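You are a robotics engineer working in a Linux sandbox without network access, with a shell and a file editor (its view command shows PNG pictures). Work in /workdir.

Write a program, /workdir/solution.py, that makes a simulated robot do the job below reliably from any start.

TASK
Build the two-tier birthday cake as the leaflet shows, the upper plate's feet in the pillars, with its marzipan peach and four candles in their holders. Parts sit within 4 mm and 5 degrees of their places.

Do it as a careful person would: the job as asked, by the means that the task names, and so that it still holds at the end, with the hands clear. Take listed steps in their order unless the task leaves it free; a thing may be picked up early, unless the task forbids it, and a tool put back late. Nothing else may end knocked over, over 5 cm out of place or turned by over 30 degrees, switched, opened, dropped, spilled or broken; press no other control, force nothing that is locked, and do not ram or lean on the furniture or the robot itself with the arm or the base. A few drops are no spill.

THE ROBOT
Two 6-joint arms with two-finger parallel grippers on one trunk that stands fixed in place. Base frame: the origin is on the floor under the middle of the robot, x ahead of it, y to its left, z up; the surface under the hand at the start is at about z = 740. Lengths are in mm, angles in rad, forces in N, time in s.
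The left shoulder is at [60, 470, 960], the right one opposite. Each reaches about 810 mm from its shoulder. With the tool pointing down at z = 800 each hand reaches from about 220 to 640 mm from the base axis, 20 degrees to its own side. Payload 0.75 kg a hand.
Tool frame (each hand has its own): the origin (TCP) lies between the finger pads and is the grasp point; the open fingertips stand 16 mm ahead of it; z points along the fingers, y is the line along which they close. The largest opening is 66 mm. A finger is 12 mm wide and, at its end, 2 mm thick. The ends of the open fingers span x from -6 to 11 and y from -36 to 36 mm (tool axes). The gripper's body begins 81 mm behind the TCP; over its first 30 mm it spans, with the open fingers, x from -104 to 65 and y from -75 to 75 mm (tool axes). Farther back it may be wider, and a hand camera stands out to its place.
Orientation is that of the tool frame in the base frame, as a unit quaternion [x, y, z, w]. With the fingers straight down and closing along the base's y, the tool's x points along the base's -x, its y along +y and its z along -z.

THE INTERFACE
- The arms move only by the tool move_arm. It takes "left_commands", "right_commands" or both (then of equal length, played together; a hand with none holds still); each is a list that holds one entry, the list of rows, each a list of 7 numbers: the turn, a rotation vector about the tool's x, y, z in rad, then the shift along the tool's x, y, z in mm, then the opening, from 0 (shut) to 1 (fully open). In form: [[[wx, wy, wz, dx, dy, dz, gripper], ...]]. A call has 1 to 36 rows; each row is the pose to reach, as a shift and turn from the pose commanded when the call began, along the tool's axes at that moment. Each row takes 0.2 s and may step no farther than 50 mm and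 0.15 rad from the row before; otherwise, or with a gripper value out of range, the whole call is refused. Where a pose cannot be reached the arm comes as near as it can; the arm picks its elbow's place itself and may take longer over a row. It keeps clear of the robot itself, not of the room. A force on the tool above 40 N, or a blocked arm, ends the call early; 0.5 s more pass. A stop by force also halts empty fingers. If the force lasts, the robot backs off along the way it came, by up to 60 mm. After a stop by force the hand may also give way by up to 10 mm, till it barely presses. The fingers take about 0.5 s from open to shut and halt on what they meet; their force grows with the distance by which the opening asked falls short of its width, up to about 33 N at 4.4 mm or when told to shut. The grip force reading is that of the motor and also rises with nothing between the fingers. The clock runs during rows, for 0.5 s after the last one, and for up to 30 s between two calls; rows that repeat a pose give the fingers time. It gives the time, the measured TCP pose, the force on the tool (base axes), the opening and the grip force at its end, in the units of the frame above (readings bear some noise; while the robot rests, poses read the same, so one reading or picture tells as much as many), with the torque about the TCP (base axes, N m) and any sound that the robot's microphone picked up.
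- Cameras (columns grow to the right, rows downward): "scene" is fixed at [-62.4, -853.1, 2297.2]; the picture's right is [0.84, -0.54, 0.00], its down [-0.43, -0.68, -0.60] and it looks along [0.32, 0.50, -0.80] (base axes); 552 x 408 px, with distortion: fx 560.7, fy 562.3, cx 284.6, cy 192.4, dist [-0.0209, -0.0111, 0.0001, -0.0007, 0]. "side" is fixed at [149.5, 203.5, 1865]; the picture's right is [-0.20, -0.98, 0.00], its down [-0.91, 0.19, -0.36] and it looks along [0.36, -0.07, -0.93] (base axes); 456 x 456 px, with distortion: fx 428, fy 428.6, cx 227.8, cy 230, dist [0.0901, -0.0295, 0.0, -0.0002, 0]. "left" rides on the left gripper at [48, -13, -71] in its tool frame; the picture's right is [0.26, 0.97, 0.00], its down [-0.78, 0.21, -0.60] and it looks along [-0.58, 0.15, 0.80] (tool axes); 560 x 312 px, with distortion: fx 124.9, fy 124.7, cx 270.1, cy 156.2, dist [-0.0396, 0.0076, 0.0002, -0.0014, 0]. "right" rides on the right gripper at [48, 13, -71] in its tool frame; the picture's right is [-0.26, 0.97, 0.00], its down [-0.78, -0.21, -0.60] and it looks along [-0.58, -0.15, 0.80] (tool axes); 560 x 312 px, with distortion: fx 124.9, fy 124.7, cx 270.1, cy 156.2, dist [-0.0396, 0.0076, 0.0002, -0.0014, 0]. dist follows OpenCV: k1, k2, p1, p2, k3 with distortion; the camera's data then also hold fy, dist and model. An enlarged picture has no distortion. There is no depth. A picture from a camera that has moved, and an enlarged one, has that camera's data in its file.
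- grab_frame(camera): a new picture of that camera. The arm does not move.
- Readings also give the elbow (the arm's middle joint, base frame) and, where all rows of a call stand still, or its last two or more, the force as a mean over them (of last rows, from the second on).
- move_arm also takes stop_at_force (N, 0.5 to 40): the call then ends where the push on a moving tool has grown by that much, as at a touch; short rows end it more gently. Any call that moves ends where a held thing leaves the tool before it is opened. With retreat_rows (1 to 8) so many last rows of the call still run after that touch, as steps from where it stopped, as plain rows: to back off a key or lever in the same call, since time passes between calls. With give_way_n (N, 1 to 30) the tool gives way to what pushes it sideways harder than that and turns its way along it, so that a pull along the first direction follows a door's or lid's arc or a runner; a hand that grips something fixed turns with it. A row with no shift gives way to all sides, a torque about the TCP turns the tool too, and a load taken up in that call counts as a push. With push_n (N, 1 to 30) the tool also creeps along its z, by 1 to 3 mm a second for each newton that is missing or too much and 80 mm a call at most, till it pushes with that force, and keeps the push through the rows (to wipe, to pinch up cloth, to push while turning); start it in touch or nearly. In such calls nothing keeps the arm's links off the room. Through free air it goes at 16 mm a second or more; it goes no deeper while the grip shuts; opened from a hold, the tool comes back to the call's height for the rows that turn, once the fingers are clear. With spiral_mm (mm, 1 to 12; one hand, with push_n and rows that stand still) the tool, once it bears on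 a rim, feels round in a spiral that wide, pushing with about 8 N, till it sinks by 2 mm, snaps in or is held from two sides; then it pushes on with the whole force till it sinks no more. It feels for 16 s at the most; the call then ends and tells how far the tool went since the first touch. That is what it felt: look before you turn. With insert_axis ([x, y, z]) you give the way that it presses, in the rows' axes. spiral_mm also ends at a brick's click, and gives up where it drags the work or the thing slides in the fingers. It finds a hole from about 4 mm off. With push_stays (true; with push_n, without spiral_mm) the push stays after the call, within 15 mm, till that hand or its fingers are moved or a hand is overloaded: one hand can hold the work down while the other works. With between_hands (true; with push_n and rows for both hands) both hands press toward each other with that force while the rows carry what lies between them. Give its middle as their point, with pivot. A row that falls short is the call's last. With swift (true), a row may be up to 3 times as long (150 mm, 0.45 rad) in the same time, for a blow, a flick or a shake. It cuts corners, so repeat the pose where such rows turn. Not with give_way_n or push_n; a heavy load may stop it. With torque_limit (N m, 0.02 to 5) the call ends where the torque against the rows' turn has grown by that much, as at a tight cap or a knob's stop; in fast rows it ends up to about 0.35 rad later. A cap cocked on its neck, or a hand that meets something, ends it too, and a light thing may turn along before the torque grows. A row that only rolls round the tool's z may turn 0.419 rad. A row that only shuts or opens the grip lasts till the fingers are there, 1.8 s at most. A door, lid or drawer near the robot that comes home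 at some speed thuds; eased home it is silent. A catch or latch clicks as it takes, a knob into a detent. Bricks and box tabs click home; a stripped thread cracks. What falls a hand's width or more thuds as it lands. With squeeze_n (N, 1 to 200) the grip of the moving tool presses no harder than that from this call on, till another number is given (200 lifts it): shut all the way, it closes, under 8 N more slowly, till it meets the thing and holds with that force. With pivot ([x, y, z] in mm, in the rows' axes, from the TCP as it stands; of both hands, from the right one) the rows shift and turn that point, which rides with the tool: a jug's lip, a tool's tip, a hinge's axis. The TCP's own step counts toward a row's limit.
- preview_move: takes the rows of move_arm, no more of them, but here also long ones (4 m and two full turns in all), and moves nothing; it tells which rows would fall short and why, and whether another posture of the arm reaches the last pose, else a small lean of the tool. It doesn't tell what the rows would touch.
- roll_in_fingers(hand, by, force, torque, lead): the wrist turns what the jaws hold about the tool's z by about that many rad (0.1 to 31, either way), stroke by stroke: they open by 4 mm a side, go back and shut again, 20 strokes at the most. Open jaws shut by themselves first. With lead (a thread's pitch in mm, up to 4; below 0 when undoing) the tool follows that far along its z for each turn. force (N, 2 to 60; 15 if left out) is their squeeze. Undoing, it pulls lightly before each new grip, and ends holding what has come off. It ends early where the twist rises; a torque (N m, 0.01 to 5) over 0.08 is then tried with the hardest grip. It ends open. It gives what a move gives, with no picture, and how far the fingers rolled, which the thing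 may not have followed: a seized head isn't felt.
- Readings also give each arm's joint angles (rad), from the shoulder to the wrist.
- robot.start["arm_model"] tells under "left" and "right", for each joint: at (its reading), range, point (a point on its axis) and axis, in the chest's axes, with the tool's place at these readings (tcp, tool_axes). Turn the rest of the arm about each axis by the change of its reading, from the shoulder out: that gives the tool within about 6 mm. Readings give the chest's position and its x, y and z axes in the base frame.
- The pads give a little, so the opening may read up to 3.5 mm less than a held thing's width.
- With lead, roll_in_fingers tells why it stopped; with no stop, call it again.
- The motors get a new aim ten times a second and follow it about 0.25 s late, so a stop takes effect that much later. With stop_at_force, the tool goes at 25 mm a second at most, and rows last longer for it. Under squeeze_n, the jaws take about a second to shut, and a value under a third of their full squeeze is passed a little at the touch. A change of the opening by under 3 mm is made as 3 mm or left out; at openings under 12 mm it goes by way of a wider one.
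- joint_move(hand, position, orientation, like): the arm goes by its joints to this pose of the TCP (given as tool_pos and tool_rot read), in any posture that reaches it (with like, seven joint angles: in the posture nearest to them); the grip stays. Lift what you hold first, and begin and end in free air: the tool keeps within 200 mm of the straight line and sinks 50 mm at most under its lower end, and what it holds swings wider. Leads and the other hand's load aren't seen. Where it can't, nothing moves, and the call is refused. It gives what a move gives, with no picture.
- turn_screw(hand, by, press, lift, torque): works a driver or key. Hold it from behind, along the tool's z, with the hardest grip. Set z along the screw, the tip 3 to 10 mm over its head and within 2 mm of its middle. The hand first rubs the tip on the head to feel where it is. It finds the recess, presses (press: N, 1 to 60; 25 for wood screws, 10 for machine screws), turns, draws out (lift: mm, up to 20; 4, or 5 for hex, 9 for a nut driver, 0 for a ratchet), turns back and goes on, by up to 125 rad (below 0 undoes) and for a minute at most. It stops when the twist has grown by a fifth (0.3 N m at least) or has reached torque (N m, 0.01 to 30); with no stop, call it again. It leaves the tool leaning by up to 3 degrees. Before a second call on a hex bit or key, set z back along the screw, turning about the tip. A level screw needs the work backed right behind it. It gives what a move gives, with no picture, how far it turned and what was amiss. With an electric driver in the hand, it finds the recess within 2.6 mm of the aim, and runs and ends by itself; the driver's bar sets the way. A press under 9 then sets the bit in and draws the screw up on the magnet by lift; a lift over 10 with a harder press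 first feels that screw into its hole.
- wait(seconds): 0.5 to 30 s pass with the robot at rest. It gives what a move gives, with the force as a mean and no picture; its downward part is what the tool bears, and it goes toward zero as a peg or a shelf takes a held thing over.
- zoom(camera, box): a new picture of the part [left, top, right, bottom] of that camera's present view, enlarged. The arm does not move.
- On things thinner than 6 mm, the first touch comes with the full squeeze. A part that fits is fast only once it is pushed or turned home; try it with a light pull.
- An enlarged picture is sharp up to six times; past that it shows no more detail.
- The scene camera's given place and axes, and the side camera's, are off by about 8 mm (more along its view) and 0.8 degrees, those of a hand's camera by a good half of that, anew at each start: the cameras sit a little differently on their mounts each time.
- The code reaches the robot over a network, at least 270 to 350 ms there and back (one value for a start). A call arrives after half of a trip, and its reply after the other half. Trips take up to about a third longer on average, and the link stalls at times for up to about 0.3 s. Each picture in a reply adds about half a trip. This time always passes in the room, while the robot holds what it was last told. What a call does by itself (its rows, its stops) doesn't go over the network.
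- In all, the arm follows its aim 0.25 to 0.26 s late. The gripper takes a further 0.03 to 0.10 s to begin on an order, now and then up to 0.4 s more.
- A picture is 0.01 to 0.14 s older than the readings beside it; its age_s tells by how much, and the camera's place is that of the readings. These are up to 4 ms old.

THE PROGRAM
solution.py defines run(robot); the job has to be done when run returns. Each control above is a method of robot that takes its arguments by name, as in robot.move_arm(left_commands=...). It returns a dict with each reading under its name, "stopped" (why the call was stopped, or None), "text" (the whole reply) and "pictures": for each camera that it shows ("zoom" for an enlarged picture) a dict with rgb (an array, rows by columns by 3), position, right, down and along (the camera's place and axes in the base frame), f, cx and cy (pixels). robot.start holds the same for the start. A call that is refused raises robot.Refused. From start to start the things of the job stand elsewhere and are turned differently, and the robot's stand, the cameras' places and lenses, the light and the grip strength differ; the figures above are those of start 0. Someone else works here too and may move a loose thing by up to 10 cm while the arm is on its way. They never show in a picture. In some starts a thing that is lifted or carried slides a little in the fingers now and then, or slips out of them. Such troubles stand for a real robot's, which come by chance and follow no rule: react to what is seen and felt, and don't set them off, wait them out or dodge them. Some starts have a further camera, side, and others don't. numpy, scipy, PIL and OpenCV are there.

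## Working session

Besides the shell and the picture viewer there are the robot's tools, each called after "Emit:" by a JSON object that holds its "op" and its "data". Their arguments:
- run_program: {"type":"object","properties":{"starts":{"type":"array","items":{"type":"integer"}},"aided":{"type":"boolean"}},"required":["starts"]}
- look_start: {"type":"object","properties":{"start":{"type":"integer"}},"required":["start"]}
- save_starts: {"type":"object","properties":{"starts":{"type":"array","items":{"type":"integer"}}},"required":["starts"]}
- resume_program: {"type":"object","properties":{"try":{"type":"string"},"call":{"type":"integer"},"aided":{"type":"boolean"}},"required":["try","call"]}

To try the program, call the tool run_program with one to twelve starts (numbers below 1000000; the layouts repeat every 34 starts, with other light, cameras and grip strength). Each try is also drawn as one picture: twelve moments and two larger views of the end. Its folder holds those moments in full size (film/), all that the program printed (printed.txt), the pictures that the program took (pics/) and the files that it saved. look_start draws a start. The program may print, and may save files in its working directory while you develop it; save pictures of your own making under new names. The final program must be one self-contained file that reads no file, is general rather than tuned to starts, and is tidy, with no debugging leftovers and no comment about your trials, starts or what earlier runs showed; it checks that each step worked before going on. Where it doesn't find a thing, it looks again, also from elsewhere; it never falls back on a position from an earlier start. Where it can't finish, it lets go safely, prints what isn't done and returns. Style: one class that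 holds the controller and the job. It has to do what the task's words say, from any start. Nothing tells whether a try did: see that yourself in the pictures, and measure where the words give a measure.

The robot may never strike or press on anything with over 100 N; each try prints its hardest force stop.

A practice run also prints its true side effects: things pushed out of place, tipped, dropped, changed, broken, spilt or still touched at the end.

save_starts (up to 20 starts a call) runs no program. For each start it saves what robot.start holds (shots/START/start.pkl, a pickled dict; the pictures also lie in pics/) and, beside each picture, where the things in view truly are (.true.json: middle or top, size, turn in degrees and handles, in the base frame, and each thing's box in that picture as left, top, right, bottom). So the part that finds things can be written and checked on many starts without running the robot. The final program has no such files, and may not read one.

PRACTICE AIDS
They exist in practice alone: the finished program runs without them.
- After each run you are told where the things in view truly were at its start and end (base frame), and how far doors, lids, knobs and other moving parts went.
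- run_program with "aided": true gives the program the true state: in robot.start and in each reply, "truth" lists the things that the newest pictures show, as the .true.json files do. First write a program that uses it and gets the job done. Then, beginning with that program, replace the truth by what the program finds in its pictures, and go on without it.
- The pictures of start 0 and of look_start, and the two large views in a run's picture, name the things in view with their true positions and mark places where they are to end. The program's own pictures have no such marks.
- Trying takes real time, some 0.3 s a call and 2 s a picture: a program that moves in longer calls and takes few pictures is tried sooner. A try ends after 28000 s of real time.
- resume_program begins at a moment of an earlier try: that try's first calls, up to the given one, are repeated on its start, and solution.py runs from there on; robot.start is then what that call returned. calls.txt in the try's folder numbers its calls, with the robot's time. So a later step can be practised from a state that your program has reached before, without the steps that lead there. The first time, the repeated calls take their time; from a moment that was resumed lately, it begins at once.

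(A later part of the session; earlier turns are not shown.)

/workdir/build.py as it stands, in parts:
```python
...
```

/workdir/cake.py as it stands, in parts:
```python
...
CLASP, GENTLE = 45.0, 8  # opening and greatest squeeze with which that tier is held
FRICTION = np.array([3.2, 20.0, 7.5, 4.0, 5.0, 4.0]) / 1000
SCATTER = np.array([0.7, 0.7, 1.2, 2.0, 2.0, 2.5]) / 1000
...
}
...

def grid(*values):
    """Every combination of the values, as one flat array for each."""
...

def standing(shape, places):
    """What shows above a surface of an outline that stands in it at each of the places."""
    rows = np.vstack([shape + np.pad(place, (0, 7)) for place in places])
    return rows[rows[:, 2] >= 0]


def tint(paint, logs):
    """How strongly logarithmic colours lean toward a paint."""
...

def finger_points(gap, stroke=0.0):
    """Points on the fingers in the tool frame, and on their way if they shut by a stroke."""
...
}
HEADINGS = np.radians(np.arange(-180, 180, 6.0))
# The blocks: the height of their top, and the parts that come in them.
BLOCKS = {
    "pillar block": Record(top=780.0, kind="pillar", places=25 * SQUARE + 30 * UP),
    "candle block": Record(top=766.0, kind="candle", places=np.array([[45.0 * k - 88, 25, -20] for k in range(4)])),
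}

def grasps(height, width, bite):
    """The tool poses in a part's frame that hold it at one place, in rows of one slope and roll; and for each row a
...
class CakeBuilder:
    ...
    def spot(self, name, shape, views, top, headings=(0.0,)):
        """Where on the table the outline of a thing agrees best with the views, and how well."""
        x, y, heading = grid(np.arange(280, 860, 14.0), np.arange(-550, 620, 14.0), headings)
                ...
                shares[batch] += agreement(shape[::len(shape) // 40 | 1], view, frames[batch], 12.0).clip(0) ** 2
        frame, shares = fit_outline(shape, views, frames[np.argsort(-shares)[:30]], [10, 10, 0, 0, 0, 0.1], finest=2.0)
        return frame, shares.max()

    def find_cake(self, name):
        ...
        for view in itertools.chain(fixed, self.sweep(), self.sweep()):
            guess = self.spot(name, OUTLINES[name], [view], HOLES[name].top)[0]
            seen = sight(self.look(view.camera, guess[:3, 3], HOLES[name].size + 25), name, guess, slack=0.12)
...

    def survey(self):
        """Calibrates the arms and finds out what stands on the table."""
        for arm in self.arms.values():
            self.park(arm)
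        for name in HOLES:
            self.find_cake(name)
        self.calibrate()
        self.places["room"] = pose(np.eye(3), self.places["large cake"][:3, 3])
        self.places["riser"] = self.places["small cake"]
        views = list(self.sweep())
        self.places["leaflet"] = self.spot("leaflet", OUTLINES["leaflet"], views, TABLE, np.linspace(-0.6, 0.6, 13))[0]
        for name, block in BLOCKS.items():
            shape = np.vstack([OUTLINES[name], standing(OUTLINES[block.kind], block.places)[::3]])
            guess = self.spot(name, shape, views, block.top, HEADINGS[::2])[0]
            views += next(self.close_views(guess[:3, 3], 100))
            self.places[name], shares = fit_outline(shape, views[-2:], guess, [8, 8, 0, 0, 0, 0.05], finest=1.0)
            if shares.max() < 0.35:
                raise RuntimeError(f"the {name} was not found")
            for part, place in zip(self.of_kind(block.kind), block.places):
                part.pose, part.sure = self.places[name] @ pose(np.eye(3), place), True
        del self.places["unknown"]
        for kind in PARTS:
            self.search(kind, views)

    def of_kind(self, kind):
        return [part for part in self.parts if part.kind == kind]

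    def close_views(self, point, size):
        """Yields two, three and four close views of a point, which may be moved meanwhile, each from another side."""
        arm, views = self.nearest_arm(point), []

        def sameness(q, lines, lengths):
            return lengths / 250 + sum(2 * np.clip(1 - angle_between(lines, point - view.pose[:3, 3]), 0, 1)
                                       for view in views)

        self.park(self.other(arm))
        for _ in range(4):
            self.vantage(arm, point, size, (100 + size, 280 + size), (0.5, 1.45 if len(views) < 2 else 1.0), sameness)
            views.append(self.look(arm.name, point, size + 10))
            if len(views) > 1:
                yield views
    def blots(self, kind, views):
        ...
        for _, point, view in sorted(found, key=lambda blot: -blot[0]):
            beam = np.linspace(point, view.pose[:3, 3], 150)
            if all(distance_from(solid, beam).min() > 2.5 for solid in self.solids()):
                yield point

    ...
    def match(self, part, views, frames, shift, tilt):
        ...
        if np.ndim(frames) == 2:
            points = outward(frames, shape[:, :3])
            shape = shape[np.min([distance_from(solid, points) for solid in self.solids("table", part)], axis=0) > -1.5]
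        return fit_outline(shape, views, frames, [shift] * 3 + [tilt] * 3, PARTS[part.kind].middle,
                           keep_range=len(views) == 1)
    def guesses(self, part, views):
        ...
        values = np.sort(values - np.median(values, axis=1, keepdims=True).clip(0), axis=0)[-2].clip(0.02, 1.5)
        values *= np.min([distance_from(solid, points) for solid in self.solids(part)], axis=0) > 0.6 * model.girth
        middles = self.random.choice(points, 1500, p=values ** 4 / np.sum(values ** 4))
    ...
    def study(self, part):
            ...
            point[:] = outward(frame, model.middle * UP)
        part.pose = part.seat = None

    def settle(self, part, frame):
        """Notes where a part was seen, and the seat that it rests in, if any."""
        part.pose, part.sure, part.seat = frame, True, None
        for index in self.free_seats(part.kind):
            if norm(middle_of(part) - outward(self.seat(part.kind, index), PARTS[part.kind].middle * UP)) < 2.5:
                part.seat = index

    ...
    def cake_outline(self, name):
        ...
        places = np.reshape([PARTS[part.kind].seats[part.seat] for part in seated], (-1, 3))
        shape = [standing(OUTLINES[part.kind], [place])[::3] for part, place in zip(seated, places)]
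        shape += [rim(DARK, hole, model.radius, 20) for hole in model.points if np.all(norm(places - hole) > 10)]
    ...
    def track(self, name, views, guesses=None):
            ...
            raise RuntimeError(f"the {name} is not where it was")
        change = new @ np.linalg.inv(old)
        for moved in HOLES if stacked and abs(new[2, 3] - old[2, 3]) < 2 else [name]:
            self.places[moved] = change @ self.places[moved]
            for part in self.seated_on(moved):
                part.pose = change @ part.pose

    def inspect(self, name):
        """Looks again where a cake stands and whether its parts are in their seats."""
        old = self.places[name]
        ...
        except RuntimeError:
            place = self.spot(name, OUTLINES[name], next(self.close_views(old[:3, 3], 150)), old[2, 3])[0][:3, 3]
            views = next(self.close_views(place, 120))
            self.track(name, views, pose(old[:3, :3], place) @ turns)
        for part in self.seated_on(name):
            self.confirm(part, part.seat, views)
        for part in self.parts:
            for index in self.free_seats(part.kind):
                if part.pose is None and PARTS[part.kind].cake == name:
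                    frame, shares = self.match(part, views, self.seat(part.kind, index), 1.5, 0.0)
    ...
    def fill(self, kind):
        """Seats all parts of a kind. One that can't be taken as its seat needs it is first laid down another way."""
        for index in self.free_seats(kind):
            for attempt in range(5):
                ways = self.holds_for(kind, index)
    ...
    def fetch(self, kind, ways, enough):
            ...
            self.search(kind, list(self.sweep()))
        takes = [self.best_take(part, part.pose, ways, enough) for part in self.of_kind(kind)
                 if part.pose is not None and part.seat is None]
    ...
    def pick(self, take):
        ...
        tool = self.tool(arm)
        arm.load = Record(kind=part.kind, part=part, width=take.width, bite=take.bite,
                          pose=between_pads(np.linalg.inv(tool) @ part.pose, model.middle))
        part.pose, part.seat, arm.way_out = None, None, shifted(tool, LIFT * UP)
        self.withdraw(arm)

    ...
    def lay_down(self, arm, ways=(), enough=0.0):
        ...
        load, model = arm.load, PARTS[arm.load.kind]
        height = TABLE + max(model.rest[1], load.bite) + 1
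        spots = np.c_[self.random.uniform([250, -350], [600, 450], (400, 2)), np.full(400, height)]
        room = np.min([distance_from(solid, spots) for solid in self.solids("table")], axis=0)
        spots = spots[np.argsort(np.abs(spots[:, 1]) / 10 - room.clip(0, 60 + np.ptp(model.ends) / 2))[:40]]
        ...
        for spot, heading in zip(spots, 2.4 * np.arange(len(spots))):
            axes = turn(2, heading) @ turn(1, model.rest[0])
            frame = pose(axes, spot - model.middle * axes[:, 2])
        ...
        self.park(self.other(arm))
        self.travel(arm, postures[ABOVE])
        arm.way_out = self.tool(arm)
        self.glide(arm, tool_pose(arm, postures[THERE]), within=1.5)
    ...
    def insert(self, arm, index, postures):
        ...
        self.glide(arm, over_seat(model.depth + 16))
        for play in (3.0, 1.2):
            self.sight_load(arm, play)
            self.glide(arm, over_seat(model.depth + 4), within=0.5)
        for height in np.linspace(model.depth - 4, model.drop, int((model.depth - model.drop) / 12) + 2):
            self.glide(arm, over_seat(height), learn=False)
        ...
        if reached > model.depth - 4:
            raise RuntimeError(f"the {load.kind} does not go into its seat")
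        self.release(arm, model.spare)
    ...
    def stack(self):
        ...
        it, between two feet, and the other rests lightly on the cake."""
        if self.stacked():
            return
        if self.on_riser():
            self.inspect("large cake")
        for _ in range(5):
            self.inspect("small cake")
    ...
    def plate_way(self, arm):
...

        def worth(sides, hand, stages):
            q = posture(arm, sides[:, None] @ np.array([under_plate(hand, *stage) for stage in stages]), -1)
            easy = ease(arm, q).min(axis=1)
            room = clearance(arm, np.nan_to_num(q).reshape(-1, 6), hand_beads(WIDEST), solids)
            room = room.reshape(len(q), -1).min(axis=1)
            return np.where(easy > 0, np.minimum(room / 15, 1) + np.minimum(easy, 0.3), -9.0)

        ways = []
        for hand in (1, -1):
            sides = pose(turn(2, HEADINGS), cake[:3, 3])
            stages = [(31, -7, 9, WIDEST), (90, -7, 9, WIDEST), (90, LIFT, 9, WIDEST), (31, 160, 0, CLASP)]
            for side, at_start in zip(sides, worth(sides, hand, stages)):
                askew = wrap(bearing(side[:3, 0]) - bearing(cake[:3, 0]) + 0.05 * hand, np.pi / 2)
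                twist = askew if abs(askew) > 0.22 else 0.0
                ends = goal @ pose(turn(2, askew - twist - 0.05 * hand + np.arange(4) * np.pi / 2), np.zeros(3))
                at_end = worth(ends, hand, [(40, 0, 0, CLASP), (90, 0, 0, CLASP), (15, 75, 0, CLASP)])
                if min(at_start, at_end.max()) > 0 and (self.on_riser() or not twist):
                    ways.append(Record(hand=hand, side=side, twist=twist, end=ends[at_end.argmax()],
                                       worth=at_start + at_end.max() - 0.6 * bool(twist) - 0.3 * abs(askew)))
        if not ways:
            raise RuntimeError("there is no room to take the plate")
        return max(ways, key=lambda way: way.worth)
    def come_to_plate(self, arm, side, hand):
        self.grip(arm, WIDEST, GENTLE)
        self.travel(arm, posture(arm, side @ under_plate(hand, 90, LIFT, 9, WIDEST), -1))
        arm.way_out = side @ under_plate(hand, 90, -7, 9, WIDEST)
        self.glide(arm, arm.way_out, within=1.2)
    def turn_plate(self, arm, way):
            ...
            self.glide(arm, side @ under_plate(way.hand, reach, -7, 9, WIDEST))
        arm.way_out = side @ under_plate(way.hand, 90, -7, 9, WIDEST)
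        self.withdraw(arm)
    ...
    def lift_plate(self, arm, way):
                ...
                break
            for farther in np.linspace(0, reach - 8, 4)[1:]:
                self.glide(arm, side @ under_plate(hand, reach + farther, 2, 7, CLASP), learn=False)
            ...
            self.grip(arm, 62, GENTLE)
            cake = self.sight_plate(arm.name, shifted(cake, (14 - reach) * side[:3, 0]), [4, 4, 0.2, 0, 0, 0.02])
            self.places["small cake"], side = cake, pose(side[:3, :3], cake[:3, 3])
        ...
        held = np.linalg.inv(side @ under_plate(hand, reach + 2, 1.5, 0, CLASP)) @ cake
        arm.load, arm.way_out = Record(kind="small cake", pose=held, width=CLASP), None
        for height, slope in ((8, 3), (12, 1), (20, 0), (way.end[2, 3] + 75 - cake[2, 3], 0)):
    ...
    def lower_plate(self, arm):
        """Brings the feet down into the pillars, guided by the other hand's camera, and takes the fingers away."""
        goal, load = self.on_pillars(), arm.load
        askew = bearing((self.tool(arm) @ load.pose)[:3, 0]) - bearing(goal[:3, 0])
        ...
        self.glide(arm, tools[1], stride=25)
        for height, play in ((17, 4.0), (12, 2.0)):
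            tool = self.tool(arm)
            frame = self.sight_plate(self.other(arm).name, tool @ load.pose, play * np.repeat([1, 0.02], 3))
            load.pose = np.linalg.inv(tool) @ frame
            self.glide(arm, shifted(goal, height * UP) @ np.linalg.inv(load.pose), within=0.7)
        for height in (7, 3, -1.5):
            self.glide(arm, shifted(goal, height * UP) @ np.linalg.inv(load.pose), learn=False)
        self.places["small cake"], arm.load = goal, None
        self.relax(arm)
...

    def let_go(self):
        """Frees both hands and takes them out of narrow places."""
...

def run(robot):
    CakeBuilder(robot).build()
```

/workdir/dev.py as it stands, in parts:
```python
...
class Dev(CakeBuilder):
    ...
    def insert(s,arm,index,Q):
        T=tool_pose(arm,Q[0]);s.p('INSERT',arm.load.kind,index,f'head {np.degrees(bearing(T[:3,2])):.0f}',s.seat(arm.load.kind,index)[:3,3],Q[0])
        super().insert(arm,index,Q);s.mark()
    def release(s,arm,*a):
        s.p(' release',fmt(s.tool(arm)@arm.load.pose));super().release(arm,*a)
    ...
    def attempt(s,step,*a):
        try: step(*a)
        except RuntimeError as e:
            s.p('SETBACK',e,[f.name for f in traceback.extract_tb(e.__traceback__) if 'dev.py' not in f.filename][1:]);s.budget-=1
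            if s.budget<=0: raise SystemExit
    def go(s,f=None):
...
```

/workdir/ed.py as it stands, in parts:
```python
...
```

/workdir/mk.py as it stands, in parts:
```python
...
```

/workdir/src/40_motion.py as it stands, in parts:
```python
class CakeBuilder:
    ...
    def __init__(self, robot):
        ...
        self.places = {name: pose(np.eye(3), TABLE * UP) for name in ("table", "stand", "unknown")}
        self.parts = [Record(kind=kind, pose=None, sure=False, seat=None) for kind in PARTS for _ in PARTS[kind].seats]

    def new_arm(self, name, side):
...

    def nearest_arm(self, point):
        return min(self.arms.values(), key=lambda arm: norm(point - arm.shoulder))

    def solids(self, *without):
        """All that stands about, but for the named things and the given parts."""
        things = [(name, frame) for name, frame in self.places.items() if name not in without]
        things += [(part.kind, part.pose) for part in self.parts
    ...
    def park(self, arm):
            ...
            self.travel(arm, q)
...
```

```bash
cd /workdir; cat > e1.py <<'E'
from ed import *
# --- outline rows hidden in a host
sub('''            points = outward(frames, shape[:, :3])
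            shape = shape[np.min([distance_from(solid, points) for solid in self.solids("table", part)], axis=0) > -1.5]
''','''            room = distance_to(self.solids("table", part), outward(frames, shape[:, :3]))
            shown = room > -np.maximum(shape[:, 3] / 2, 1.5)
            shape = shape[shown] if shown.mean() > 0.3 else shape
''')
sub('''def finger_points(''','''def distance_to(solids, points):
    return np.min([distance_from(solid, points) for solid in solids], axis=0)


def finger_points(''')
sub('''np.min([distance_from(solid, points) for solid in self.solids(part)], axis=0) > 0.6''','''distance_to(self.solids(part), points) > 0.6''')
sub('''np.min([distance_from(solid, spots) for solid in self.solids("table")], axis=0)''','''distance_to(self.solids("table"), spots)''')
sub('''            beam = np.linspace(point, view.pose[:3, 3], 150)
            if all(distance_from(solid, beam).min() > 2.5 for solid in self.solids()):
''','''            if distance_to(self.solids(), np.linspace(point, view.pose[:3, 3], 150)).min() > 2.5:
''')
sub('''        self.parts = [Record(kind=kind, pose=None, sure=False, seat=None) for kind in PARTS for _ in PARTS[kind].seats]
''','''        self.parts = [Record(kind=kind, pose=None, sure=False, seat=None, slot=slot)
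                      for kind in PARTS for slot in range(len(PARTS[kind].seats))]
''')
sub('''        part.pose, part.seat, arm.way_out = None, None, shifted(tool, LIFT * UP)
''','''        part.pose = part.seat = part.slot = None
        arm.way_out = shifted(tool, LIFT * UP)
''')
sub('''width=take.width, bite=take.bite,
''','''width=take.width, bite=take.bite, tries=0,
''')
sub('''    def nearest_arm(self, point):
        return min(self.arms.values(), key=lambda arm: norm(point - arm.shoulder))
''','''    def nearest_arm(self, point):
        return min(self.arms.values(), key=lambda arm: norm(point - arm.shoulder))

    def carrier(self):
        """The arm that holds something, if any."""
        return next((arm for arm in self.arms.values() if arm.load), None)
''')
# --- survey
between('''

    def survey(self):''','''    def of_kind(''','''
    def survey(self):
        """Calibrates the arms and finds out what stands on the table."""
        for arm in self.arms.values():
            self.park(arm)
        for name in HOLES:
            self.find_cake(name)
        self.calibrate()
        self.places["room"] = pose(np.eye(3), self.places["large cake"][:3, 3])
        self.places["riser"] = self.places["small cake"]
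        self.take_stock()

    def take_stock(self):
        """Looks over the table for the leaflet, the blocks and every part whose place is not known."""
        views = list(self.sweep())
        self.places["leaflet"] = self.spot("leaflet", OUTLINES["leaflet"], views, TABLE, np.linspace(-0.6, 0.6, 13))
        for name in BLOCKS:
            views += self.find_block(name, views)
        self.places.pop("unknown", None)
        self.study_loose_parts()
        for kind in PARTS:
            self.search(kind, views)

    def find_block(self, name, views):
        """Finds a block with the parts that have not been taken from it. Returns close views of it."""
        block = BLOCKS[name]
        left = [part for part in self.of_kind(block.kind) if part.slot is not None]
        shape = np.vstack([OUTLINES[name]] + [standing(block.kind, block.places[part.slot]) for part in left])
        guess = self.spot(name, shape, views, block.top, HEADINGS[::2])
        views = next(self.close_views(guess[:3, 3], 100))
        frame, shares = fit_outline(shape, views, guess, [8, 8, 0, 0, 0, 0.05], finest=1.0)
        if shares.max() > 0.35:
            self.places[name] = turned_like(frame, self.places.get(name, frame), block.period)
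            for part in left:
                part.pose = self.places[name] @ pose(np.eye(3), block.places[part.slot])
                part.sure = "unknown" in self.places
        elif left:
            raise RuntimeError(f"the {name} was not found")
        return views

''')
sub('''def standing(shape, places):
    """What shows above a surface of an outline that stands in it at each of the places."""
    rows = np.vstack([shape + np.pad(place, (0, 7)) for place in places])
    return rows[rows[:, 2] >= 0]


''','')
sub('''def grasps(height''','''def standing(kind, place):
    """A coarse outline of what shows above a surface of a part that stands in it at that place."""
    rows = OUTLINES[kind] + np.pad(place, (0, 7))
    return rows[rows[:, 2] >= 0][::3]


def grasps(height''')
sub('''standing(OUTLINES[part.kind], [place])[::3] for''','''standing(part.kind, place) for''')
sub('''Record(top=780.0, kind="pillar", places=25 * SQUARE + 30 * UP),
    "candle block": Record(top=766.0, kind="candle", places=np.array''','''Record(top=780.0, period=np.pi / 2, kind="pillar", places=25 * SQUARE + 30 * UP),
    "candle block": Record(top=766.0, period=2 * np.pi, kind="candle",
                           places=np.array''')
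sub('''# The blocks: the height of their top, and the parts that come in them.''','''# The blocks: the height of their top, the turn after which they look the same, and the parts that come in them.''')
sub('''def grid(*values):''','''def turned_like(frame, other, period):
    """Of the level poses that differ from the frame by whole periods of turn, the one most like the other."""
    askew = bearing(other[:3, 0]) - bearing(frame[:3, 0])
    return frame @ pose(turn(2, askew - wrap(askew, period)), np.zeros(3))


def grid(*values):''')
sub('''        """Where on the table the outline of a thing agrees best with the views, and how well."""''','''        """Where on the table the outline of a thing agrees best with the views."""''')
sub('''        frame, shares = fit_outline(shape, views, frames[np.argsort(-shares)[:30]], [10, 10, 0, 0, 0, 0.1], finest=2.0)
        return frame, shares.max()
''','''        frames = list(frames[np.argsort(-shares)[:30]])
        return fit_outline(shape, views, [self.places.get(name, frames[0])] + frames, [10, 10, 0, 0, 0, 0.1], finest=2.0)[0]
''')
sub('''[view], HOLES[name].top)[0]''','''[view], HOLES[name].top)''')
sub('''old[2, 3])[0][:3, 3]''','''old[2, 3])[:3, 3]''')
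sub('''        arm, views = self.nearest_arm(point), []
''','''        carrier, views = self.carrier(), []
        arm = self.other(carrier) if carrier else self.nearest_arm(point)
''')
sub('''        q = posture(arm, pose(attitude(0.2 * arm.side, 1.1), [350, -400 * arm.side, 1040]))
        if np.abs(q - self.joints(arm)).max() > 0.1:
''','''        """Takes the arm out of the other one's way, unless it has to keep the small cake level."""
        q = posture(arm, pose(attitude(0.2 * arm.side, 1.1), [350, -400 * arm.side, 1040]))
        if np.abs(q - self.joints(arm)).max() > 0.1 and (not arm.load or arm.load.kind in PARTS):
''')
sub('''        part.pose = part.seat = None

''','''        part.pose = part.seat = None

    def study_loose_parts(self):
        for part in self.parts:
            if part.pose is not None and not part.sure:
                self.study(part)

''')
sub('''        change = new @ np.linalg.inv(old)
        for moved in HOLES if stacked and abs(new[2, 3] - old[2, 3]) < 2 else [name]:
            self.places[moved] = change @ self.places[moved]
            for part in self.seated_on(moved):
''','''        change, shift = turned_like(new, old, np.pi / 2) @ np.linalg.inv(old), (new - old)[:3, 3]
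        names = list(HOLES) if stacked and abs(shift[2]) < 2 else [name]
        if name == "small cake" and self.on_riser() and norm(shift) > 22:
            names.append("riser")
        for moved in names:
            self.places[moved] = change @ self.places[moved]
            for part in self.seated_on(moved):
''')
sub('''        for part in self.seated_on(name):
            self.confirm(part, part.seat, views)
''','''        for part in reversed(self.seated_on(name)):
            if part.kind != "holder" or part.seat in self.free_seats("candle"):
                self.confirm(part, part.seat, views)
''')
sub('''        """Looks again where a cake stands and whether its parts are in their seats."""''','''        """Looks again where a cake stands and whether its parts are in their seats. A candle vouches for its holder."""''')
sub('''                if part.pose is None and PARTS[part.kind].cake == name:''','''                if part.pose is None and PARTS[part.kind].cake == name and not self.carrier():''')
# --- fill
between('''        for index in self.free_seats(kind):
            for attempt in range(5):''','''        takes = [''','''        relays = 0
        while self.still_to_seat(kind):
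            index = self.free_seats(kind)[0]
            ways = self.holds_for(kind, index)
            enough = max(way.at_seat.max(initial=0) for way in ways) * 0.75 ** (relays + 1)
            arm = self.carrier() or self.fetch(kind, ways, enough)
            score, postures = self.best_put(arm, shifted(self.seat(kind, index), PARTS[kind].drop * UP))
            relays = 0 if score >= 0.6 * enough else relays + 1
            if relays > 5:
                raise RuntimeError(f"no hand can bring a {kind} to its seat")
            if relays:
                self.lay_down(arm, ways, enough)
            else:
                self.insert(arm, index, postures)

    def still_to_seat(self, kind):
        """Whether a seat is empty, once all parts that may have moved have been looked for."""
        if not self.carrier():
            self.study_loose_parts()
            if any(part.pose is None for part in self.of_kind(kind)):
                self.take_stock()
        return bool(self.free_seats(kind))

    def fetch(self, kind, ways, enough):
        """Picks up a loose part of a kind: one on the cake, else the handiest. Returns the arm that holds it."""
''')
sub('''        height = TABLE + max(model.rest[1], load.bite) + 1
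''','''        tilt = np.clip(model.rest[0], *(np.arccos(-load.pose[2, 2]) + np.array([-0.65, 0.65])))
        height = TABLE + max(model.rest[1], load.bite, *(2 + (model.middle - np.array(model.ends)) * np.cos(tilt))) + 1
''')
sub('''turn(1, model.rest[0])''','''turn(1, tilt)''')
sub('''        self.travel(arm, postures[ABOVE])
        self.watch(''','''        load.tries += 1
        self.park(self.other(arm))
        self.travel(arm, postures[ABOVE])
        self.watch(''')
sub('''        for play in (3.0, 1.2):''','''        for play in (3.0 * load.tries, 1.2):''')
between('''        for height in np.linspace(model.depth - 4''','''            raise RuntimeError(f"the {load.kind} does not go''','''        for height in np.unique(np.maximum(model.depth - np.array([3, 6, 10, 18, 26]), model.drop))[::-1]:
            self.glide(arm, over_seat(height), learn=False)
            reached = (self.tool(arm) @ load.pose)[2, 3] - seat[2]
            if reached > height + 5.5:
                break
        if reached > model.depth - 3:
''')
# --- plate
between('''        if self.stacked():
            return
        if self.on_riser():''','''        for _ in range(5):''','''        if self.carrier():
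            self.lower_plate(self.carrier())
        elif self.on_riser():
            self.inspect("large cake")
''')
between('''        def worth(sides, hand, stages):''','''        if not ways:''','''        def worth(sides, hand, stages):
            q = posture(arm, sides[:, None] @ np.array([under_plate(hand, *stage) for stage in stages]), -1)
            easy = ease(arm, q).min(axis=1)
            room = clearance(arm, np.nan_to_num(q).reshape(-1, 6), hand_beads(WIDEST), solids)
            room = room.reshape(len(q), -1).min(axis=1)
            return np.where((easy > 0) & (room > -6), np.minimum(room / 15, 1) + np.minimum(easy, 0.3), -np.inf)

        sides, ways = pose(turn(2, np.radians(np.arange(-150, 150, 2.0))), cake[:3, 3]), []
        stages = [OVER_RIM, AT_RIM, (54, -7, 8, WIDEST), (31, -7, 8, WIDEST), (31, 160, 0, CLASP)]
        for hand in (1, -1):
            rated = {way: worth(shifted(sides, -26 * way * sides[:, :3, 1]), hand, stages) for way in (-1, 0, 1)}
            for k, side in enumerate(sides):
                askew = wrap(bearing(side[:3, 0]) - bearing(cake[:3, 0]) + 0.05 * hand, np.pi / 2)
                twist = askew if abs(askew) > 0.34 else 0.0
                at_start = min(rated[0][k], rated[np.sign(twist)][k]) - (0.9 if twist else 4 * askew ** 2)
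                if at_start > -np.inf and (self.on_riser() or not twist):
                    ends = goal @ pose(turn(2, askew - twist - 0.05 * hand + np.arange(4) * np.pi / 2), np.zeros(3))
                    at_ends = worth(ends, hand, [(40, 0, 0, CLASP), (90, 0, 0, CLASP), (15, 75, 0, CLASP)])
                    ways += [Record(hand=hand, side=side, twist=twist, end=end, worth=at_start + at_end)
                             for end, at_end in zip(ends, at_ends) if at_end > -np.inf]
''')
sub('''under_plate(hand, 90, LIFT, 9, WIDEST)''','''under_plate(hand, *OVER_RIM)''')
sub('''under_plate(hand, 90, -7, 9, WIDEST)''','''under_plate(hand, *AT_RIM)''')
sub('''under_plate(way.hand, 90, -7, 9, WIDEST)''','''under_plate(way.hand, *AT_RIM)''')
sub('''FRICTION = np''','''OVER_RIM, AT_RIM = (90, LIFT, 22, WIDEST), (90, -7, 22, WIDEST)  # where the hand comes to the plate; see under_plate
FRICTION = np''')
sub('''            for farther in np.linspace(0, reach - 8, 4)[1:]:''','''            self.places["small cake"] = shifted(cake, (14 - reach) * side[:3, 0])
            for farther in np.linspace(0, reach - 8, 4)[1:]:''')
sub('''shifted(cake, (14 - reach) * side[:3, 0]), [4, 4, 0.2''','''self.places["small cake"], [4, 4, 0.2''')
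sub('''pose=held, width=CLASP)''','''pose=held, width=CLASP, tries=0)''')
between('''        goal, load = self.on_pillars(), arm.load''','''        for height, play in ((17''','''        load, watcher, top = arm.load, self.other(arm).name, self.places["large cake"][:3, 3]

        def over_pillars(height):
            goal = turned_like(self.on_pillars(), self.tool(arm) @ load.pose, np.pi / 2)
            return shifted(goal, height * UP) @ np.linalg.inv(load.pose)

        tools = np.array([backed(over_pillars(height), back) for back in (0, 75) for height in (0, 35)])
        self.watch(arm, posture(arm, tools, -1), top + 78 * UP, 75, (0.6, 0.9))
        self.track("large cake", [self.look(watcher, top + 25 * UP, 80)])
        self.glide(arm, over_pillars(35), stride=25)
''')
sub('''self.sight_plate(self.other(arm).name, tool''','''self.sight_plate(watcher, tool''')
sub('''shifted(goal, height * UP) @ np.linalg.inv(load.pose), within''','''over_pillars(height), within''')
sub('''shifted(goal, height * UP) @ np.linalg.inv(load.pose), learn''','''over_pillars(height), learn''')
sub('''self.places["small cake"], arm.load = goal, None''','''self.places["small cake"], arm.load = over_pillars(0) @ load.pose, None''')
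# --- job
between('''    def let_go(self):''','''def run(robot)''','''    def back_off(self):
        """Takes both hands out of narrow places, with what they still hold."""
        for arm in self.arms.values():
            self.relax(arm)
            if arm.load and not self.holds(arm):
                arm.load = None
            if not arm.load and arm.opening < WIDEST:
                self.grip(arm, min(self.gap(arm) + SPARE, WIDEST))
            if arm.way_out is not None:
                self.withdraw(arm)

    def let_go(self):
        arm = self.carrier()
        if arm:
            (self.lay_down if arm.load.kind in PARTS else self.lower_plate)(arm)

    def undone(self):
        """The things that are not all in place yet, in the leaflet's order."""
        return [kind for kind in STEPS if (self.free_seats(kind) if kind in PARTS else not self.stacked())]

    def work(self):
        """Sees how far the cake has got, does the steps that are left and checks the result."""
        self.back_off()
        if "unknown" in self.places:
            self.survey()
        else:
            self.inspect("large cake" if self.on_riser() else "small cake")
        arm = self.carrier()
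        if arm and (arm.load.tries >= 3 or arm.load.kind != self.undone()[0]):
            self.let_go()
        for kind in self.undone():
            if kind in PARTS:
                self.fill(kind)
            else:
                self.stack()
        self.inspect("small cake")

    def build(self):
        for _ in range(30):
            if self.attempt(self.work) and not self.undone():
                break
        self.attempt(self.back_off)
        self.attempt(self.let_go)
        for arm in self.arms.values():
            self.attempt(self.park, arm)
        print(f"Not in place: {', '.join(self.undone())}." if self.undone() else "The cake is built.")

    def attempt(self, step, *arguments):
        """Runs a step and tells whether it went through."""
        try:
            step(*arguments)
        except (RuntimeError, ValueError, self.robot.Refused) as setback:
            print(f"Setback: {setback}.")
            return False
        return True


''')
sub('''HEADINGS = np''','''STEPS = ("pillar", "small cake", "peach", "holder", "candle")
HEADINGS = np''')
t=open('dev.py').read()
t=t.replace('''        try: step(*a)
        except RuntimeError as e:
            s.p('SETBACK',e,''','''        try: step(*a);return True
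        except (RuntimeError,ValueError,s.robot.Refused) as e:
            s.p('SETBACK',repr(e)[:150],''').replace("if s.budget<=0: raise SystemExit","s.mark()\n            if s.budget<=0: raise SystemExit")
open('dev.py','w').write(t)
E
cp -r src src_040; python3 e1.py && python3 build.py
cat > t2.py <<'E'
from off import *
s=mark('040_start1/m465');t=time.time();s.plate_way(s.L);print(time.time()-t)
s=mark('040_start10/m456');s.plate_way(s.L)
E
python3 t2.py; ls runs/040_start5 runs/040_start13 | grep pkl | tr '\n' ' '
```

```text
#0 v0 PLATE -1 head 28->-69 twist 0 worth 0.68 [465.79 392.1  833.  ]
0.2290804386138916
#0 v0 PLATE 1 head 24->-8 twist 0 worth 2.27 [514.43 448.88 833.  ]
m1034.pkl m1097.pkl m1154.pkl m1388.pkl m1451.pkl m1530.pkl m220.pkl m275.pkl m334.pkl m403.pkl m459.pkl m588.pkl m650.pkl m759.pkl m819.pkl m930.pkl state.pkl m1108.pkl m1162.pkl m1219.pkl m1284.pkl m1348.pkl m1486.pkl m256.pkl m316.pkl m378.pkl m443.pkl m506.pkl m663.pkl m719.pkl m795.pkl m857.pkl m967.pkl state.pkl 
```

```bash
cd /workdir; python3 mk.py - 8; cat solution.py; cat runs/040_start13/printed.txt | head
```

```text
import sys,os,contextlib; sys.path.insert(0,'/workdir')
from dev import *
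def run(robot):
    with contextlib.redirect_stdout(open('log.txt','w')):
        s=Dev(robot,None);s.budget=8;s.go()
    print(*[l for l in open('log.txt') if 'SETBACK' in l or 'Error' in l or 'built' in l or 'Not in' in l])
#1200 v166 SETBACK the candle does not go into its seat ['fill', 'insert']
 #1291 v176 SETBACK the holder does not lie as it did ['fill', 'fetch', 'pick']
 #1319 v182 SETBACK no holder is within reach ['fill', 'fetch']
 The cake is built.
```

Emit:
{"op": "run_program", "data": {"starts": [35,44,38,52]}}

```text
start 35: the program ran to its end; ended at 2193 s after 1741 calls; force stops 0; side effects: none; picture: runs/041_start35/film.png
truly, at the start (base frame, mm): cake pillar middle [415.0, 265.0, 803.0], turned -91.0 degrees; cake pillar middle [415.0, 215.0, 803.0], turned -91.0 degrees; cake pillar middle [465.0, 264.0, 803.0], turned -91.0 degrees; cake pillar middle [465.0, 214.0, 803.0], turned -91.0 degrees; small cake middle [473.0, 388.0, 804.0], turned -83.0 degrees; candle holder middle [556.0, -305.0, 748.0], turned 139.0 degrees; birthday candle middle [509.0, -163.0, 776.0], turned -90.0 degrees; candle holder middle [396.0, -166.0, 748.0], turned 23.0 degrees; birthday candle middle [509.0, -208.0, 776.0], turned -90.0 degrees; candle holder middle [536.0, -131.0, 748.0], turned 68.0 degrees; birthday candle middle [509.0, -253.0, 776.0], turned -90.0 degrees; candle holder middle [550.0, -177.0, 748.0], turned 1.0 degrees; birthday candle middle [509.0, -298.0, 776.0], turned -90.0 degrees; marzipan peach middle [418.0, -196.0, 755.0], turned -115.0 degrees; candle block middle [484.0, -250.0, 753.0], turned -90.0 degrees; large cake middle [529.0, 30.0, 781.0], turned -90.0 degrees
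truly, at the end (base frame, mm): cake pillar middle [488.0, -14.0, 815.0], turned 147.0 degrees; cake pillar middle [573.0, -13.0, 815.0], turned -180.0 degrees; cake pillar middle [487.0, 71.0, 815.0], turned -80.0 degrees; cake pillar middle [572.0, 72.0, 815.0], turned 167.0 degrees; small cake middle [531.0, 29.0, 891.0], turned -180.0 degrees; candle holder middle [532.0, -2.0, 917.0], turned 159.0 degrees; birthday candle middle [562.0, 30.0, 952.0], turned -83.0 degrees; candle holder middle [562.0, 29.0, 917.0], turned 30.0 degrees; birthday candle middle [532.0, -1.0, 952.0], turned -77.0 degrees; candle holder middle [499.0, 29.0, 917.0], turned 69.0 degrees; birthday candle middle [531.0, 60.0, 952.0], turned -118.0 degrees; candle holder middle [531.0, 60.0, 917.0], turned 32.0 degrees; birthday candle middle [500.0, 29.0, 952.0], turned -39.0 degrees; marzipan peach middle [531.0, 29.0, 923.0], turned 179.0 degrees; wooden riser middle [474.0, 388.0, 763.0], turned -83.0 degrees; pillar block middle [439.0, 240.0, 760.0], turned -91.0 degrees
#1090 v152 SETBACK RuntimeError('the candle does not go into its seat') ['fill', 'insert']
 #1156 v163 SETBACK RuntimeError('the candle is not home in its seat') ['fill', 'insert']
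 #1352 v193 SETBACK RuntimeError('the candle is not home in its seat') ['fill', 'insert']
 #1520 v224 SETBACK RuntimeError('the candle is not home in its seat') ['fill', 'insert']
 The cake is built.

start 44: the program ran to its end; ended at 1597 s after 1238 calls; force stops 0; side effects: none; picture: runs/041_start44/film.png
truly, at the start (base frame, mm): cake pillar middle [363.0, 294.0, 803.0], turned -92.0 degrees; cake pillar middle [362.0, 244.0, 803.0], turned -92.0 degrees; cake pillar middle [413.0, 292.0, 803.0], turned -92.0 degrees; cake pillar middle [412.0, 242.0, 803.0], turned -92.0 degrees; small cake middle [515.0, 447.0, 804.0], turned -58.0 degrees; candle holder middle [576.0, -192.0, 748.0], turned -8.0 degrees; birthday candle middle [475.0, -122.0, 776.0], turned -85.0 degrees; candle holder middle [369.0, -63.0, 748.0], turned 54.0 degrees; birthday candle middle [479.0, -167.0, 776.0], turned -85.0 degrees; candle holder middle [624.0, -59.0, 748.0], turned -95.0 degrees; birthday candle middle [482.0, -212.0, 776.0], turned -85.0 degrees; candle holder middle [365.0, 60.0, 748.0], turned 160.0 degrees; birthday candle middle [486.0, -257.0, 776.0], turned -85.0 degrees; marzipan peach middle [655.0, -159.0, 761.0], turned 167.0 degrees; candle block middle [457.0, -211.0, 753.0], turned -85.0 degrees; large cake middle [529.0, 80.0, 781.0], turned -90.0 degrees
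truly, at the end (base frame, mm): cake pillar middle [487.0, 122.0, 815.0], turned 113.0 degrees; cake pillar middle [571.0, 37.0, 815.0], turned 146.0 degrees; cake pillar middle [487.0, 37.0, 815.0], turned 97.0 degrees; cake pillar middle [572.0, 122.0, 815.0], turned 160.0 degrees; small cake middle [530.0, 79.0, 891.0], turned -90.0 degrees; candle holder middle [531.0, 110.0, 917.0], turned -32.0 degrees; birthday candle middle [562.0, 79.0, 952.0], turned -40.0 degrees; candle holder middle [530.0, 48.0, 917.0], turned 159.0 degrees; birthday candle middle [530.0, 47.0, 952.0], turned -56.0 degrees; candle holder middle [499.0, 79.0, 917.0], turned 138.0 degrees; birthday candle middle [531.0, 109.0, 952.0], turned -34.0 degrees; candle holder middle [562.0, 79.0, 917.0], turned 21.0 degrees; birthday candle middle [499.0, 79.0, 952.0], turned -162.0 degrees; marzipan peach middle [530.0, 80.0, 923.0], turned -55.0 degrees; pillar block middle [386.0, 269.0, 760.0], turned -92.0 degrees; wooden riser middle [516.0, 447.0, 763.0], turned -58.0 degrees
The cake is built.

start 38: the program ran to its end; ended at 723 s after 553 calls; force stops 0; side effects: none; picture: runs/041_start38/film.png
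truly, at the start (base frame, mm): cake pillar middle [430.0, 341.0, 803.0], turned -124.0 degrees; cake pillar middle [402.0, 299.0, 803.0], turned -124.0 degrees; cake pillar middle [471.0, 313.0, 803.0], turned -124.0 degrees; cake pillar middle [443.0, 271.0, 803.0], turned -124.0 degrees; small cake middle [662.0, 294.0, 804.0], turned -87.0 degrees; candle holder middle [533.0, -289.0, 748.0], turned -74.0 degrees; birthday candle middle [456.0, -90.0, 776.0], turned -75.0 degrees; candle holder middle [424.0, -282.0, 748.0], turned -177.0 degrees; birthday candle middle [468.0, -134.0, 776.0], turned -75.0 degrees; candle holder middle [569.0, -339.0, 748.0], turned -137.0 degrees; birthday candle middle [480.0, -177.0, 776.0], turned -75.0 degrees; candle holder middle [398.0, -329.0, 748.0], turned -15.0 degrees; birthday candle middle [491.0, -221.0, 776.0], turned -75.0 degrees; marzipan peach middle [536.0, -387.0, 749.0], turned -35.0 degrees; candle block middle [455.0, -181.0, 753.0], turned -75.0 degrees; large cake middle [529.0, 80.0, 781.0], turned -90.0 degrees
truly, at the end (base frame, mm): cake pillar middle [567.0, 54.0, 871.0], turned -99.0 degrees; cake pillar middle [572.0, 123.0, 815.0], turned -74.0 degrees; cake pillar middle [571.0, 37.0, 815.0], turned -57.0 degrees; cake pillar middle [487.0, 38.0, 815.0], turned -108.0 degrees; small cake middle [662.0, 294.0, 804.0], turned -87.0 degrees; candle holder middle [533.0, -289.0, 748.0], turned -74.0 degrees; birthday candle middle [456.0, -90.0, 776.0], turned -75.0 degrees; candle holder middle [424.0, -282.0, 748.0], turned -177.0 degrees; birthday candle middle [468.0, -134.0, 776.0], turned -75.0 degrees; candle holder middle [569.0, -339.0, 748.0], turned -137.0 degrees; birthday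 candle middle [480.0, -177.0, 776.0], turned -75.0 degrees; candle holder middle [398.0, -329.0, 748.0], turned -15.0 degrees; birthday candle middle [491.0, -221.0, 776.0], turned -75.0 degrees; marzipan peach middle [536.0, -387.0, 749.0], turned -35.0 degrees; large cake middle [529.0, 80.0, 781.0], turned -90.0 degrees; candle block middle [455.0, -181.0, 753.0], turned -75.0 degrees
#302 v67 SETBACK RuntimeError('the pillar is not home in its seat') ['fill', 'insert']
 #474 v93 SETBACK RuntimeError('no pillar is within reach') ['fill', 'fetch']
 #488 v95 SETBACK RuntimeError('no pillar is within reach') ['fill', 'fetch']
 #514 v101 SETBACK RuntimeError('no pillar is within reach') ['fill', 'fetch']
 #524 v103 SETBACK RuntimeError('no pillar is within reach') ['fill', 'fetch']
 #534 v105 SETBACK RuntimeError('no pillar is within reach') ['fill', 'fetch']
 #544 v107 SETBACK RuntimeError('no pillar is within reach') ['fill', 'fetch']
 #553 v109 SETBACK RuntimeError('no pillar is within reach') ['fill', 'fetch']

start 52: the program ran to its end; ended at 1676 s after 1339 calls; force stops 0; side effects: none; picture: runs/041_start52/film.png
truly, at the start (base frame, mm): cake pillar middle [476.0, 265.0, 803.0], turned -79.0 degrees; cake pillar middle [485.0, 216.0, 803.0], turned -79.0 degrees; cake pillar middle [525.0, 275.0, 803.0], turned -79.0 degrees; cake pillar middle [534.0, 225.0, 803.0], turned -79.0 degrees; small cake middle [714.0, 342.0, 804.0], turned -71.0 degrees; candle holder middle [471.0, -218.0, 748.0], turned -23.0 degrees; birthday candle middle [553.0, -184.0, 776.0], turned -95.0 degrees; candle holder middle [676.0, -147.0, 748.0], turned 176.0 degrees; birthday candle middle [549.0, -229.0, 776.0], turned -95.0 degrees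; candle holder middle [409.0, -179.0, 748.0], turned -90.0 degrees; birthday candle middle [546.0, -274.0, 776.0], turned -95.0 degrees; candle holder middle [421.0, -120.0, 748.0], turned 31.0 degrees; birthday candle middle [542.0, -319.0, 776.0], turned -95.0 degrees; marzipan peach middle [714.0, -227.0, 753.0], turned -118.0 degrees; pillar block middle [505.0, 245.0, 760.0], turned -79.0 degrees; large cake middle [579.0, 30.0, 781.0], turned -90.0 degrees
truly, at the end (base frame, mm): cake pillar middle [537.0, -12.0, 815.0], turned -53.0 degrees; cake pillar middle [537.0, 72.0, 815.0], turned -74.0 degrees; cake pillar middle [621.0, -13.0, 815.0], turned -7.0 degrees; cake pillar middle [622.0, 73.0, 815.0], turned -47.0 degrees; small cake middle [579.0, 30.0, 891.0], turned -90.0 degrees; candle holder middle [549.0, 30.0, 917.0], turned 102.0 degrees; birthday candle middle [611.0, 30.0, 952.0], turned -57.0 degrees; candle holder middle [580.0, 61.0, 917.0], turned -11.0 degrees; birthday candle middle [580.0, -1.0, 952.0], turned -61.0 degrees; candle holder middle [580.0, -1.0, 917.0], turned 151.0 degrees; birthday candle middle [580.0, 60.0, 952.0], turned -39.0 degrees; candle holder middle [611.0, 30.0, 917.0], turned 31.0 degrees; birthday candle middle [549.0, 30.0, 952.0], turned -57.0 degrees; marzipan peach middle [580.0, 29.0, 923.0], turned -107.0 degrees; pillar block middle [501.0, 246.0, 760.0], turned -80.0 degrees; candle block middle [525.0, -268.0, 753.0], turned -96.0 degrees
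#1028 v148 SETBACK RuntimeError('the candle does not go into its seat') ['fill', 'insert']
 #1202 v175 SETBACK RuntimeError('the candle is not home in its seat') ['fill', 'insert']
 The cake is built.
```

```bash
cd /workdir; cut -c1-170 runs/041_start38/log.txt | grep -v split | sed -n '/surveyed/,/^#302.*SETBACK/p'; grep calibrated runs/041_*/log.txt
```

```text
#228 v57 surveyed {'pillar block': [442.4, 300.2], 'candle block': [456.6, -186.7], 'leaflet': [710.9, -151.1]}
#228 v57 MARK 343 s cpu 41
#228 v57 PICK pillar left [477.2, 306.5, 838.0] t0.0@0 worth 4.59 w16.0 slope 25 inpart 25 head -113 camup False
#239 v58  f16 pick pillar [478.1, 306.3, 837.7] t0.0@-0 [0.52] d [ 0.8 -0.2 -0.3]
#243 v58   at [-0.1 -0.3  0.3] 0.4
#251 v58  gap 16.1 33.0
#251 v58 INSERT pillar 3 head -72 [575.18  30.22 822.  ] [ 0.53  0.81  1.28  1.47  0.64 -1.84]
#258 v59  track large cake [-1.94 -1.2  -0.   -0.17] [0.8]
#262 v61  f17 sight_load pillar [575.5, 29.0, 929.8] t0.9@-162 [0.67 0.72] d [ 1.  -0.1 -2.8]
#265 v61   at [ 0.3 -0.   0.3] 0.2
#267 v63  f18 sight_load pillar [573.1, 28.9, 919.0] t0.0@163 [0.74 0.68] d [-0.3  0.   0.7]
#273 v63   at [ 0.4  0.5 -0. ] 0.1
#275 v63   at [-0.1  0.6 -0.5] 0.1
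#277 v63   at [-0.   0.2  0.5] 0.3
#279 v63   at [ 0.8 -0.7  3.6] 0.8
#281 v63   at [0.2 0.7 0.3] 0.2
#282 v63   at [0.4 1.3 1.2] 0.1
#282 v63  release [573.6, 30.2, 861.2] t0.1@174
#289 v65  f19 confirm pillar [575.6, 30.6, 849.7] t0.0@0 [0.64 0.61] d [ 2.5  1.7 -0.3]
#302 v67  f20 study pillar [575.4, 30.1, 849.6] t0.6@105 [0.69 0.68] d [-0.2 -0.6 -0.1]
#302 v67  f21 study pillar [592.1, 23.9, 854.9] t115.2@65 [0.36 0.38] d global
#302 v67 SETBACK RuntimeError('the pillar is not home in its seat') ['fill', 'insert']
runs/041_start35/log.txt:#120 v30 calibrated 26 0.48 [array([525.98,  34.08]), array([466.5, 391.8])]
runs/041_start38/log.txt:#124 v32 calibrated 25 0.6 [array([533.19,  73.09]), array([668.58, 285.81])]
runs/041_start44/log.txt:#121 v30 calibrated 26 0.44 [array([529.33,  81.3 ]), array([513.76, 448.37])]
runs/041_start52/log.txt:#124 v30 calibrated 26 0.59 [array([584.64,  25.7 ]), array([722.19, 337.59])]
```

```bash
cd /workdir; cut -c1-150 runs/041_start35/log.txt | grep -v 'split\|MARK' | awk '/PICK candle/{f=1} f' | sed -n '1,/^#1156.*SETBACK/p' | grep -v 'confirm holder\|confirm peach'
```

```text
#1043 v146 PICK candle right [507.8, -159.0, 786.0] t0.0@0 worth 4.49 w6.0 slope 25 inpart 25 head -18 camup False
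#1051 v147  f68 pick candle [508.0, -158.5, 785.8] t0.0@-0 [0.83] d [ 0.2  0.5 -0.2]
#1060 v147   at [-0.6 -1.1 -1.4] 0.5
#1066 v147  gap 4.8 22.4
#1066 v147 INSERT candle 1 head 12 [559.41  31.44 921.33] [ 0.96  0.85  0.91 -1.12  0.77  1.34]
#1073 v148  track small cake [-1.09 -2.46  0.    0.85] [0.42]
#1078 v150  f69 sight_load candle [557.4, 28.7, 989.9] t2.7@-71 [0.54 0.42] d [-1.  -1.3  1. ]
#1084 v150   at [-0.4 -0.3  2. ] 0.2
#1086 v152  f70 sight_load candle [558.3, 29.5, 978.3] t0.4@-55 [0.51 0.42] d [ 0.3  0.4 -0. ]
#1088 v152   at [-0.1 -0.4 -0.3] 0.3
#1089 v152   at [ 0.2 -0.4  3.6] 0.4
#1090 v152   at [ 0.9 -0.2  6.6] 0.5
#1090 v152 SETBACK RuntimeError('the candle does not go into its seat') ['fill', 'insert']
#1108 v154  track small cake [1.63 3.28 0.45 0.08] [0.54 0.55]
#1108 v154 INSERT candle 1 head 18 [559.95  32.77 921.78] [ 0.94  0.8   1.01 -1.17  0.63  1.3 ]
#1121 v155  track small cake [-0.29 -0.98  0.   -0.51] [0.45]
#1125 v157  f76 sight_load candle [570.7, 33.3, 987.3] t16.3@10 [0.33 0.59] d [10.5  1.8 -2.6]
#1129 v157   at [-0.4  0.3 -0.1] 0.2
#1131 v159  f77 sight_load candle [559.4, 31.9, 976.7] t2.1@16 [0.26 0.43] d [0.1 0.2 0. ]
#1132 v159   at [-0.2  0.4 -0.1] 0.3
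#1133 v159   at [-0.3 -0.3  1.5] 0.2
#1135 v159   at [0.2 0.9 4.1] 0.6
#1137 v159   at [-0.8  0.6  3. ] 0.6
#1137 v159  release [559.1, 32.6, 927.4] t0.6@-118
#1144 v161  f78 confirm candle [563.9, 34.5, 962.2] t0.0@0 [0.47 0.65] d [4.2 3.  0.4]
#1156 v163  f79 study candle [562.5, 33.6, 961.0] t8.9@6 [0.7  0.78] d [-1.3 -0.9 -1.2]
#1156 v163  f80 study candle [562.5, 33.6, 960.9] t9.4@3 [0.56 0.6 ] d global
#1156 v163 SETBACK RuntimeError('the candle is not home in its seat') ['fill', 'insert']
```

```bash
cd /workdir; cut -c1-150 runs/041_start38/log.txt | grep -v 'split\|MARK\|   at' | sed -n '/^#302.*SETBACK/,/^#474.*SETBACK/p'; grep -h 'sight_load' runs/041_start35/log.txt | awk '{print $3,$5}' | tr '\n' ' '
```

```text
#302 v67 SETBACK RuntimeError('the pillar is not home in its seat') ['fill', 'insert']
#313 v69  track large cake [2.38 1.3  0.4  0.53] [0.72 0.65]
#313 v69 PICK pillar left [436.2, 335.0, 838.0] t0.0@0 worth 4.59 w16.0 slope 25 inpart 25 head -125 camup False
#318 v70  f22 pick pillar [437.1, 334.8, 837.3] t0.0@-0 [0.51] d [ 1.  -0.3 -0.7]
#328 v70  gap 14.6 32.8
#328 v70 INSERT pillar 3 head -78 [575.88  30.59 822.4 ] [ 0.5   0.85  1.18  1.36  0.75 -1.78]
#335 v71  track large cake [-0.05 -0.48  0.   -0.32] [0.5]
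#339 v73  f23 sight_load pillar [578.9, 31.5, 933.3] t10.6@-79 [0.78 0.52] d [-0.2 -1.6  0.8]
#349 v75  f24 sight_load pillar [579.4, 31.6, 917.7] t13.7@-76 [0.53 0.59] d [ 1.3 -0.1  0.6]
#363 v75  release [575.4, 27.0, 880.2] t1.2@95
#370 v77  f25 confirm pillar [574.8, 29.7, 850.5] t0.0@0 [0.19 0.63] d [-0.8 -0.2  0.1]
#370 v77 PICK pillar left [407.7, 294.0, 838.0] t0.0@0 worth 4.59 w16.0 slope 25 inpart 25 head -137 camup False
#378 v78  f26 pick pillar [408.1, 293.6, 837.3] t0.0@-0 [0.6] d [ 0.5 -0.4 -0.7]
#389 v78  gap 15.9 33.0
#389 v78 INSERT pillar 0 head -84 [576.4  114.73 822.4 ] [ 0.33  0.79  1.29  1.31  0.98 -1.91]
#398 v79  track large cake [-1.84  0.48  0.   -0.29] [0.63]
#402 v81  f27 sight_load pillar [574.9, 115.0, 930.8] t0.3@-51 [0.68 0.71] d [-0.1  0.1  1. ]
#411 v83  f28 sight_load pillar [574.3, 115.5, 915.2] t0.4@-133 [0.66 0.61] d [-0.5 -0.1 -0.6]
#419 v83  release [575.2, 115.4, 862.1] t0.2@-125
#426 v85  f29 confirm pillar [575.8, 115.7, 850.0] t0.0@0 [0.65 0.68] d [ 1.1  0.7 -0.4]
#426 v85 PICK pillar left [448.7, 265.4, 838.0] t0.0@0 worth 4.59 w16.0 slope 25 inpart 25 head -125 camup False
#434 v86  f30 pick pillar [448.9, 265.4, 837.5] t0.0@-0 [0.57] d [ 0.2 -0.1 -0.5]
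#443 v86  gap 14.6 32.9
#443 v86 INSERT pillar 2 head -102 [488.69  31.38 822.4 ] [ 0.51  0.82  1.25  1.26  1.11 -1.92]
#451 v87  track large cake [ 1.08 -0.33  0.    0.04] [0.73]
#454 v89  f31 sight_load pillar [490.2, 30.0, 931.0] t0.7@-85 [0.79 0.54] d [ 0.2 -1.3  1.3]
#458 v91  f32 sight_load pillar [489.2, 30.6, 917.8] t0.8@-115 [0.78 0.5 ] d [-0.5 -0.5 -0.2]
#467 v91  release [489.1, 31.1, 859.6] t0.1@94
#474 v93  f33 confirm pillar [490.7, 31.7, 850.1] t0.0@0 [0.59 0.7 ] d [ 0.9  0.7 -0.3]
#474 v93 SETBACK RuntimeError('no pillar is within reach') ['fill', 'fetch']
f17 pillar f18 pillar f21 pillar f22 pillar f25 pillar f26 pillar f29 pillar f30 pillar f43 peach f44 peach f50 holder f51 holder f54 holder f55 holder f61 holder f62 holder f65 holder f66 holder f69 candle f70 candle f76 candle f77 candle f87 candle f88 candle f91 candle f92 candle f95 candle f96 candle f118 candle f119 candle f137 candle f138 candle f141 candle f142 candle 
```

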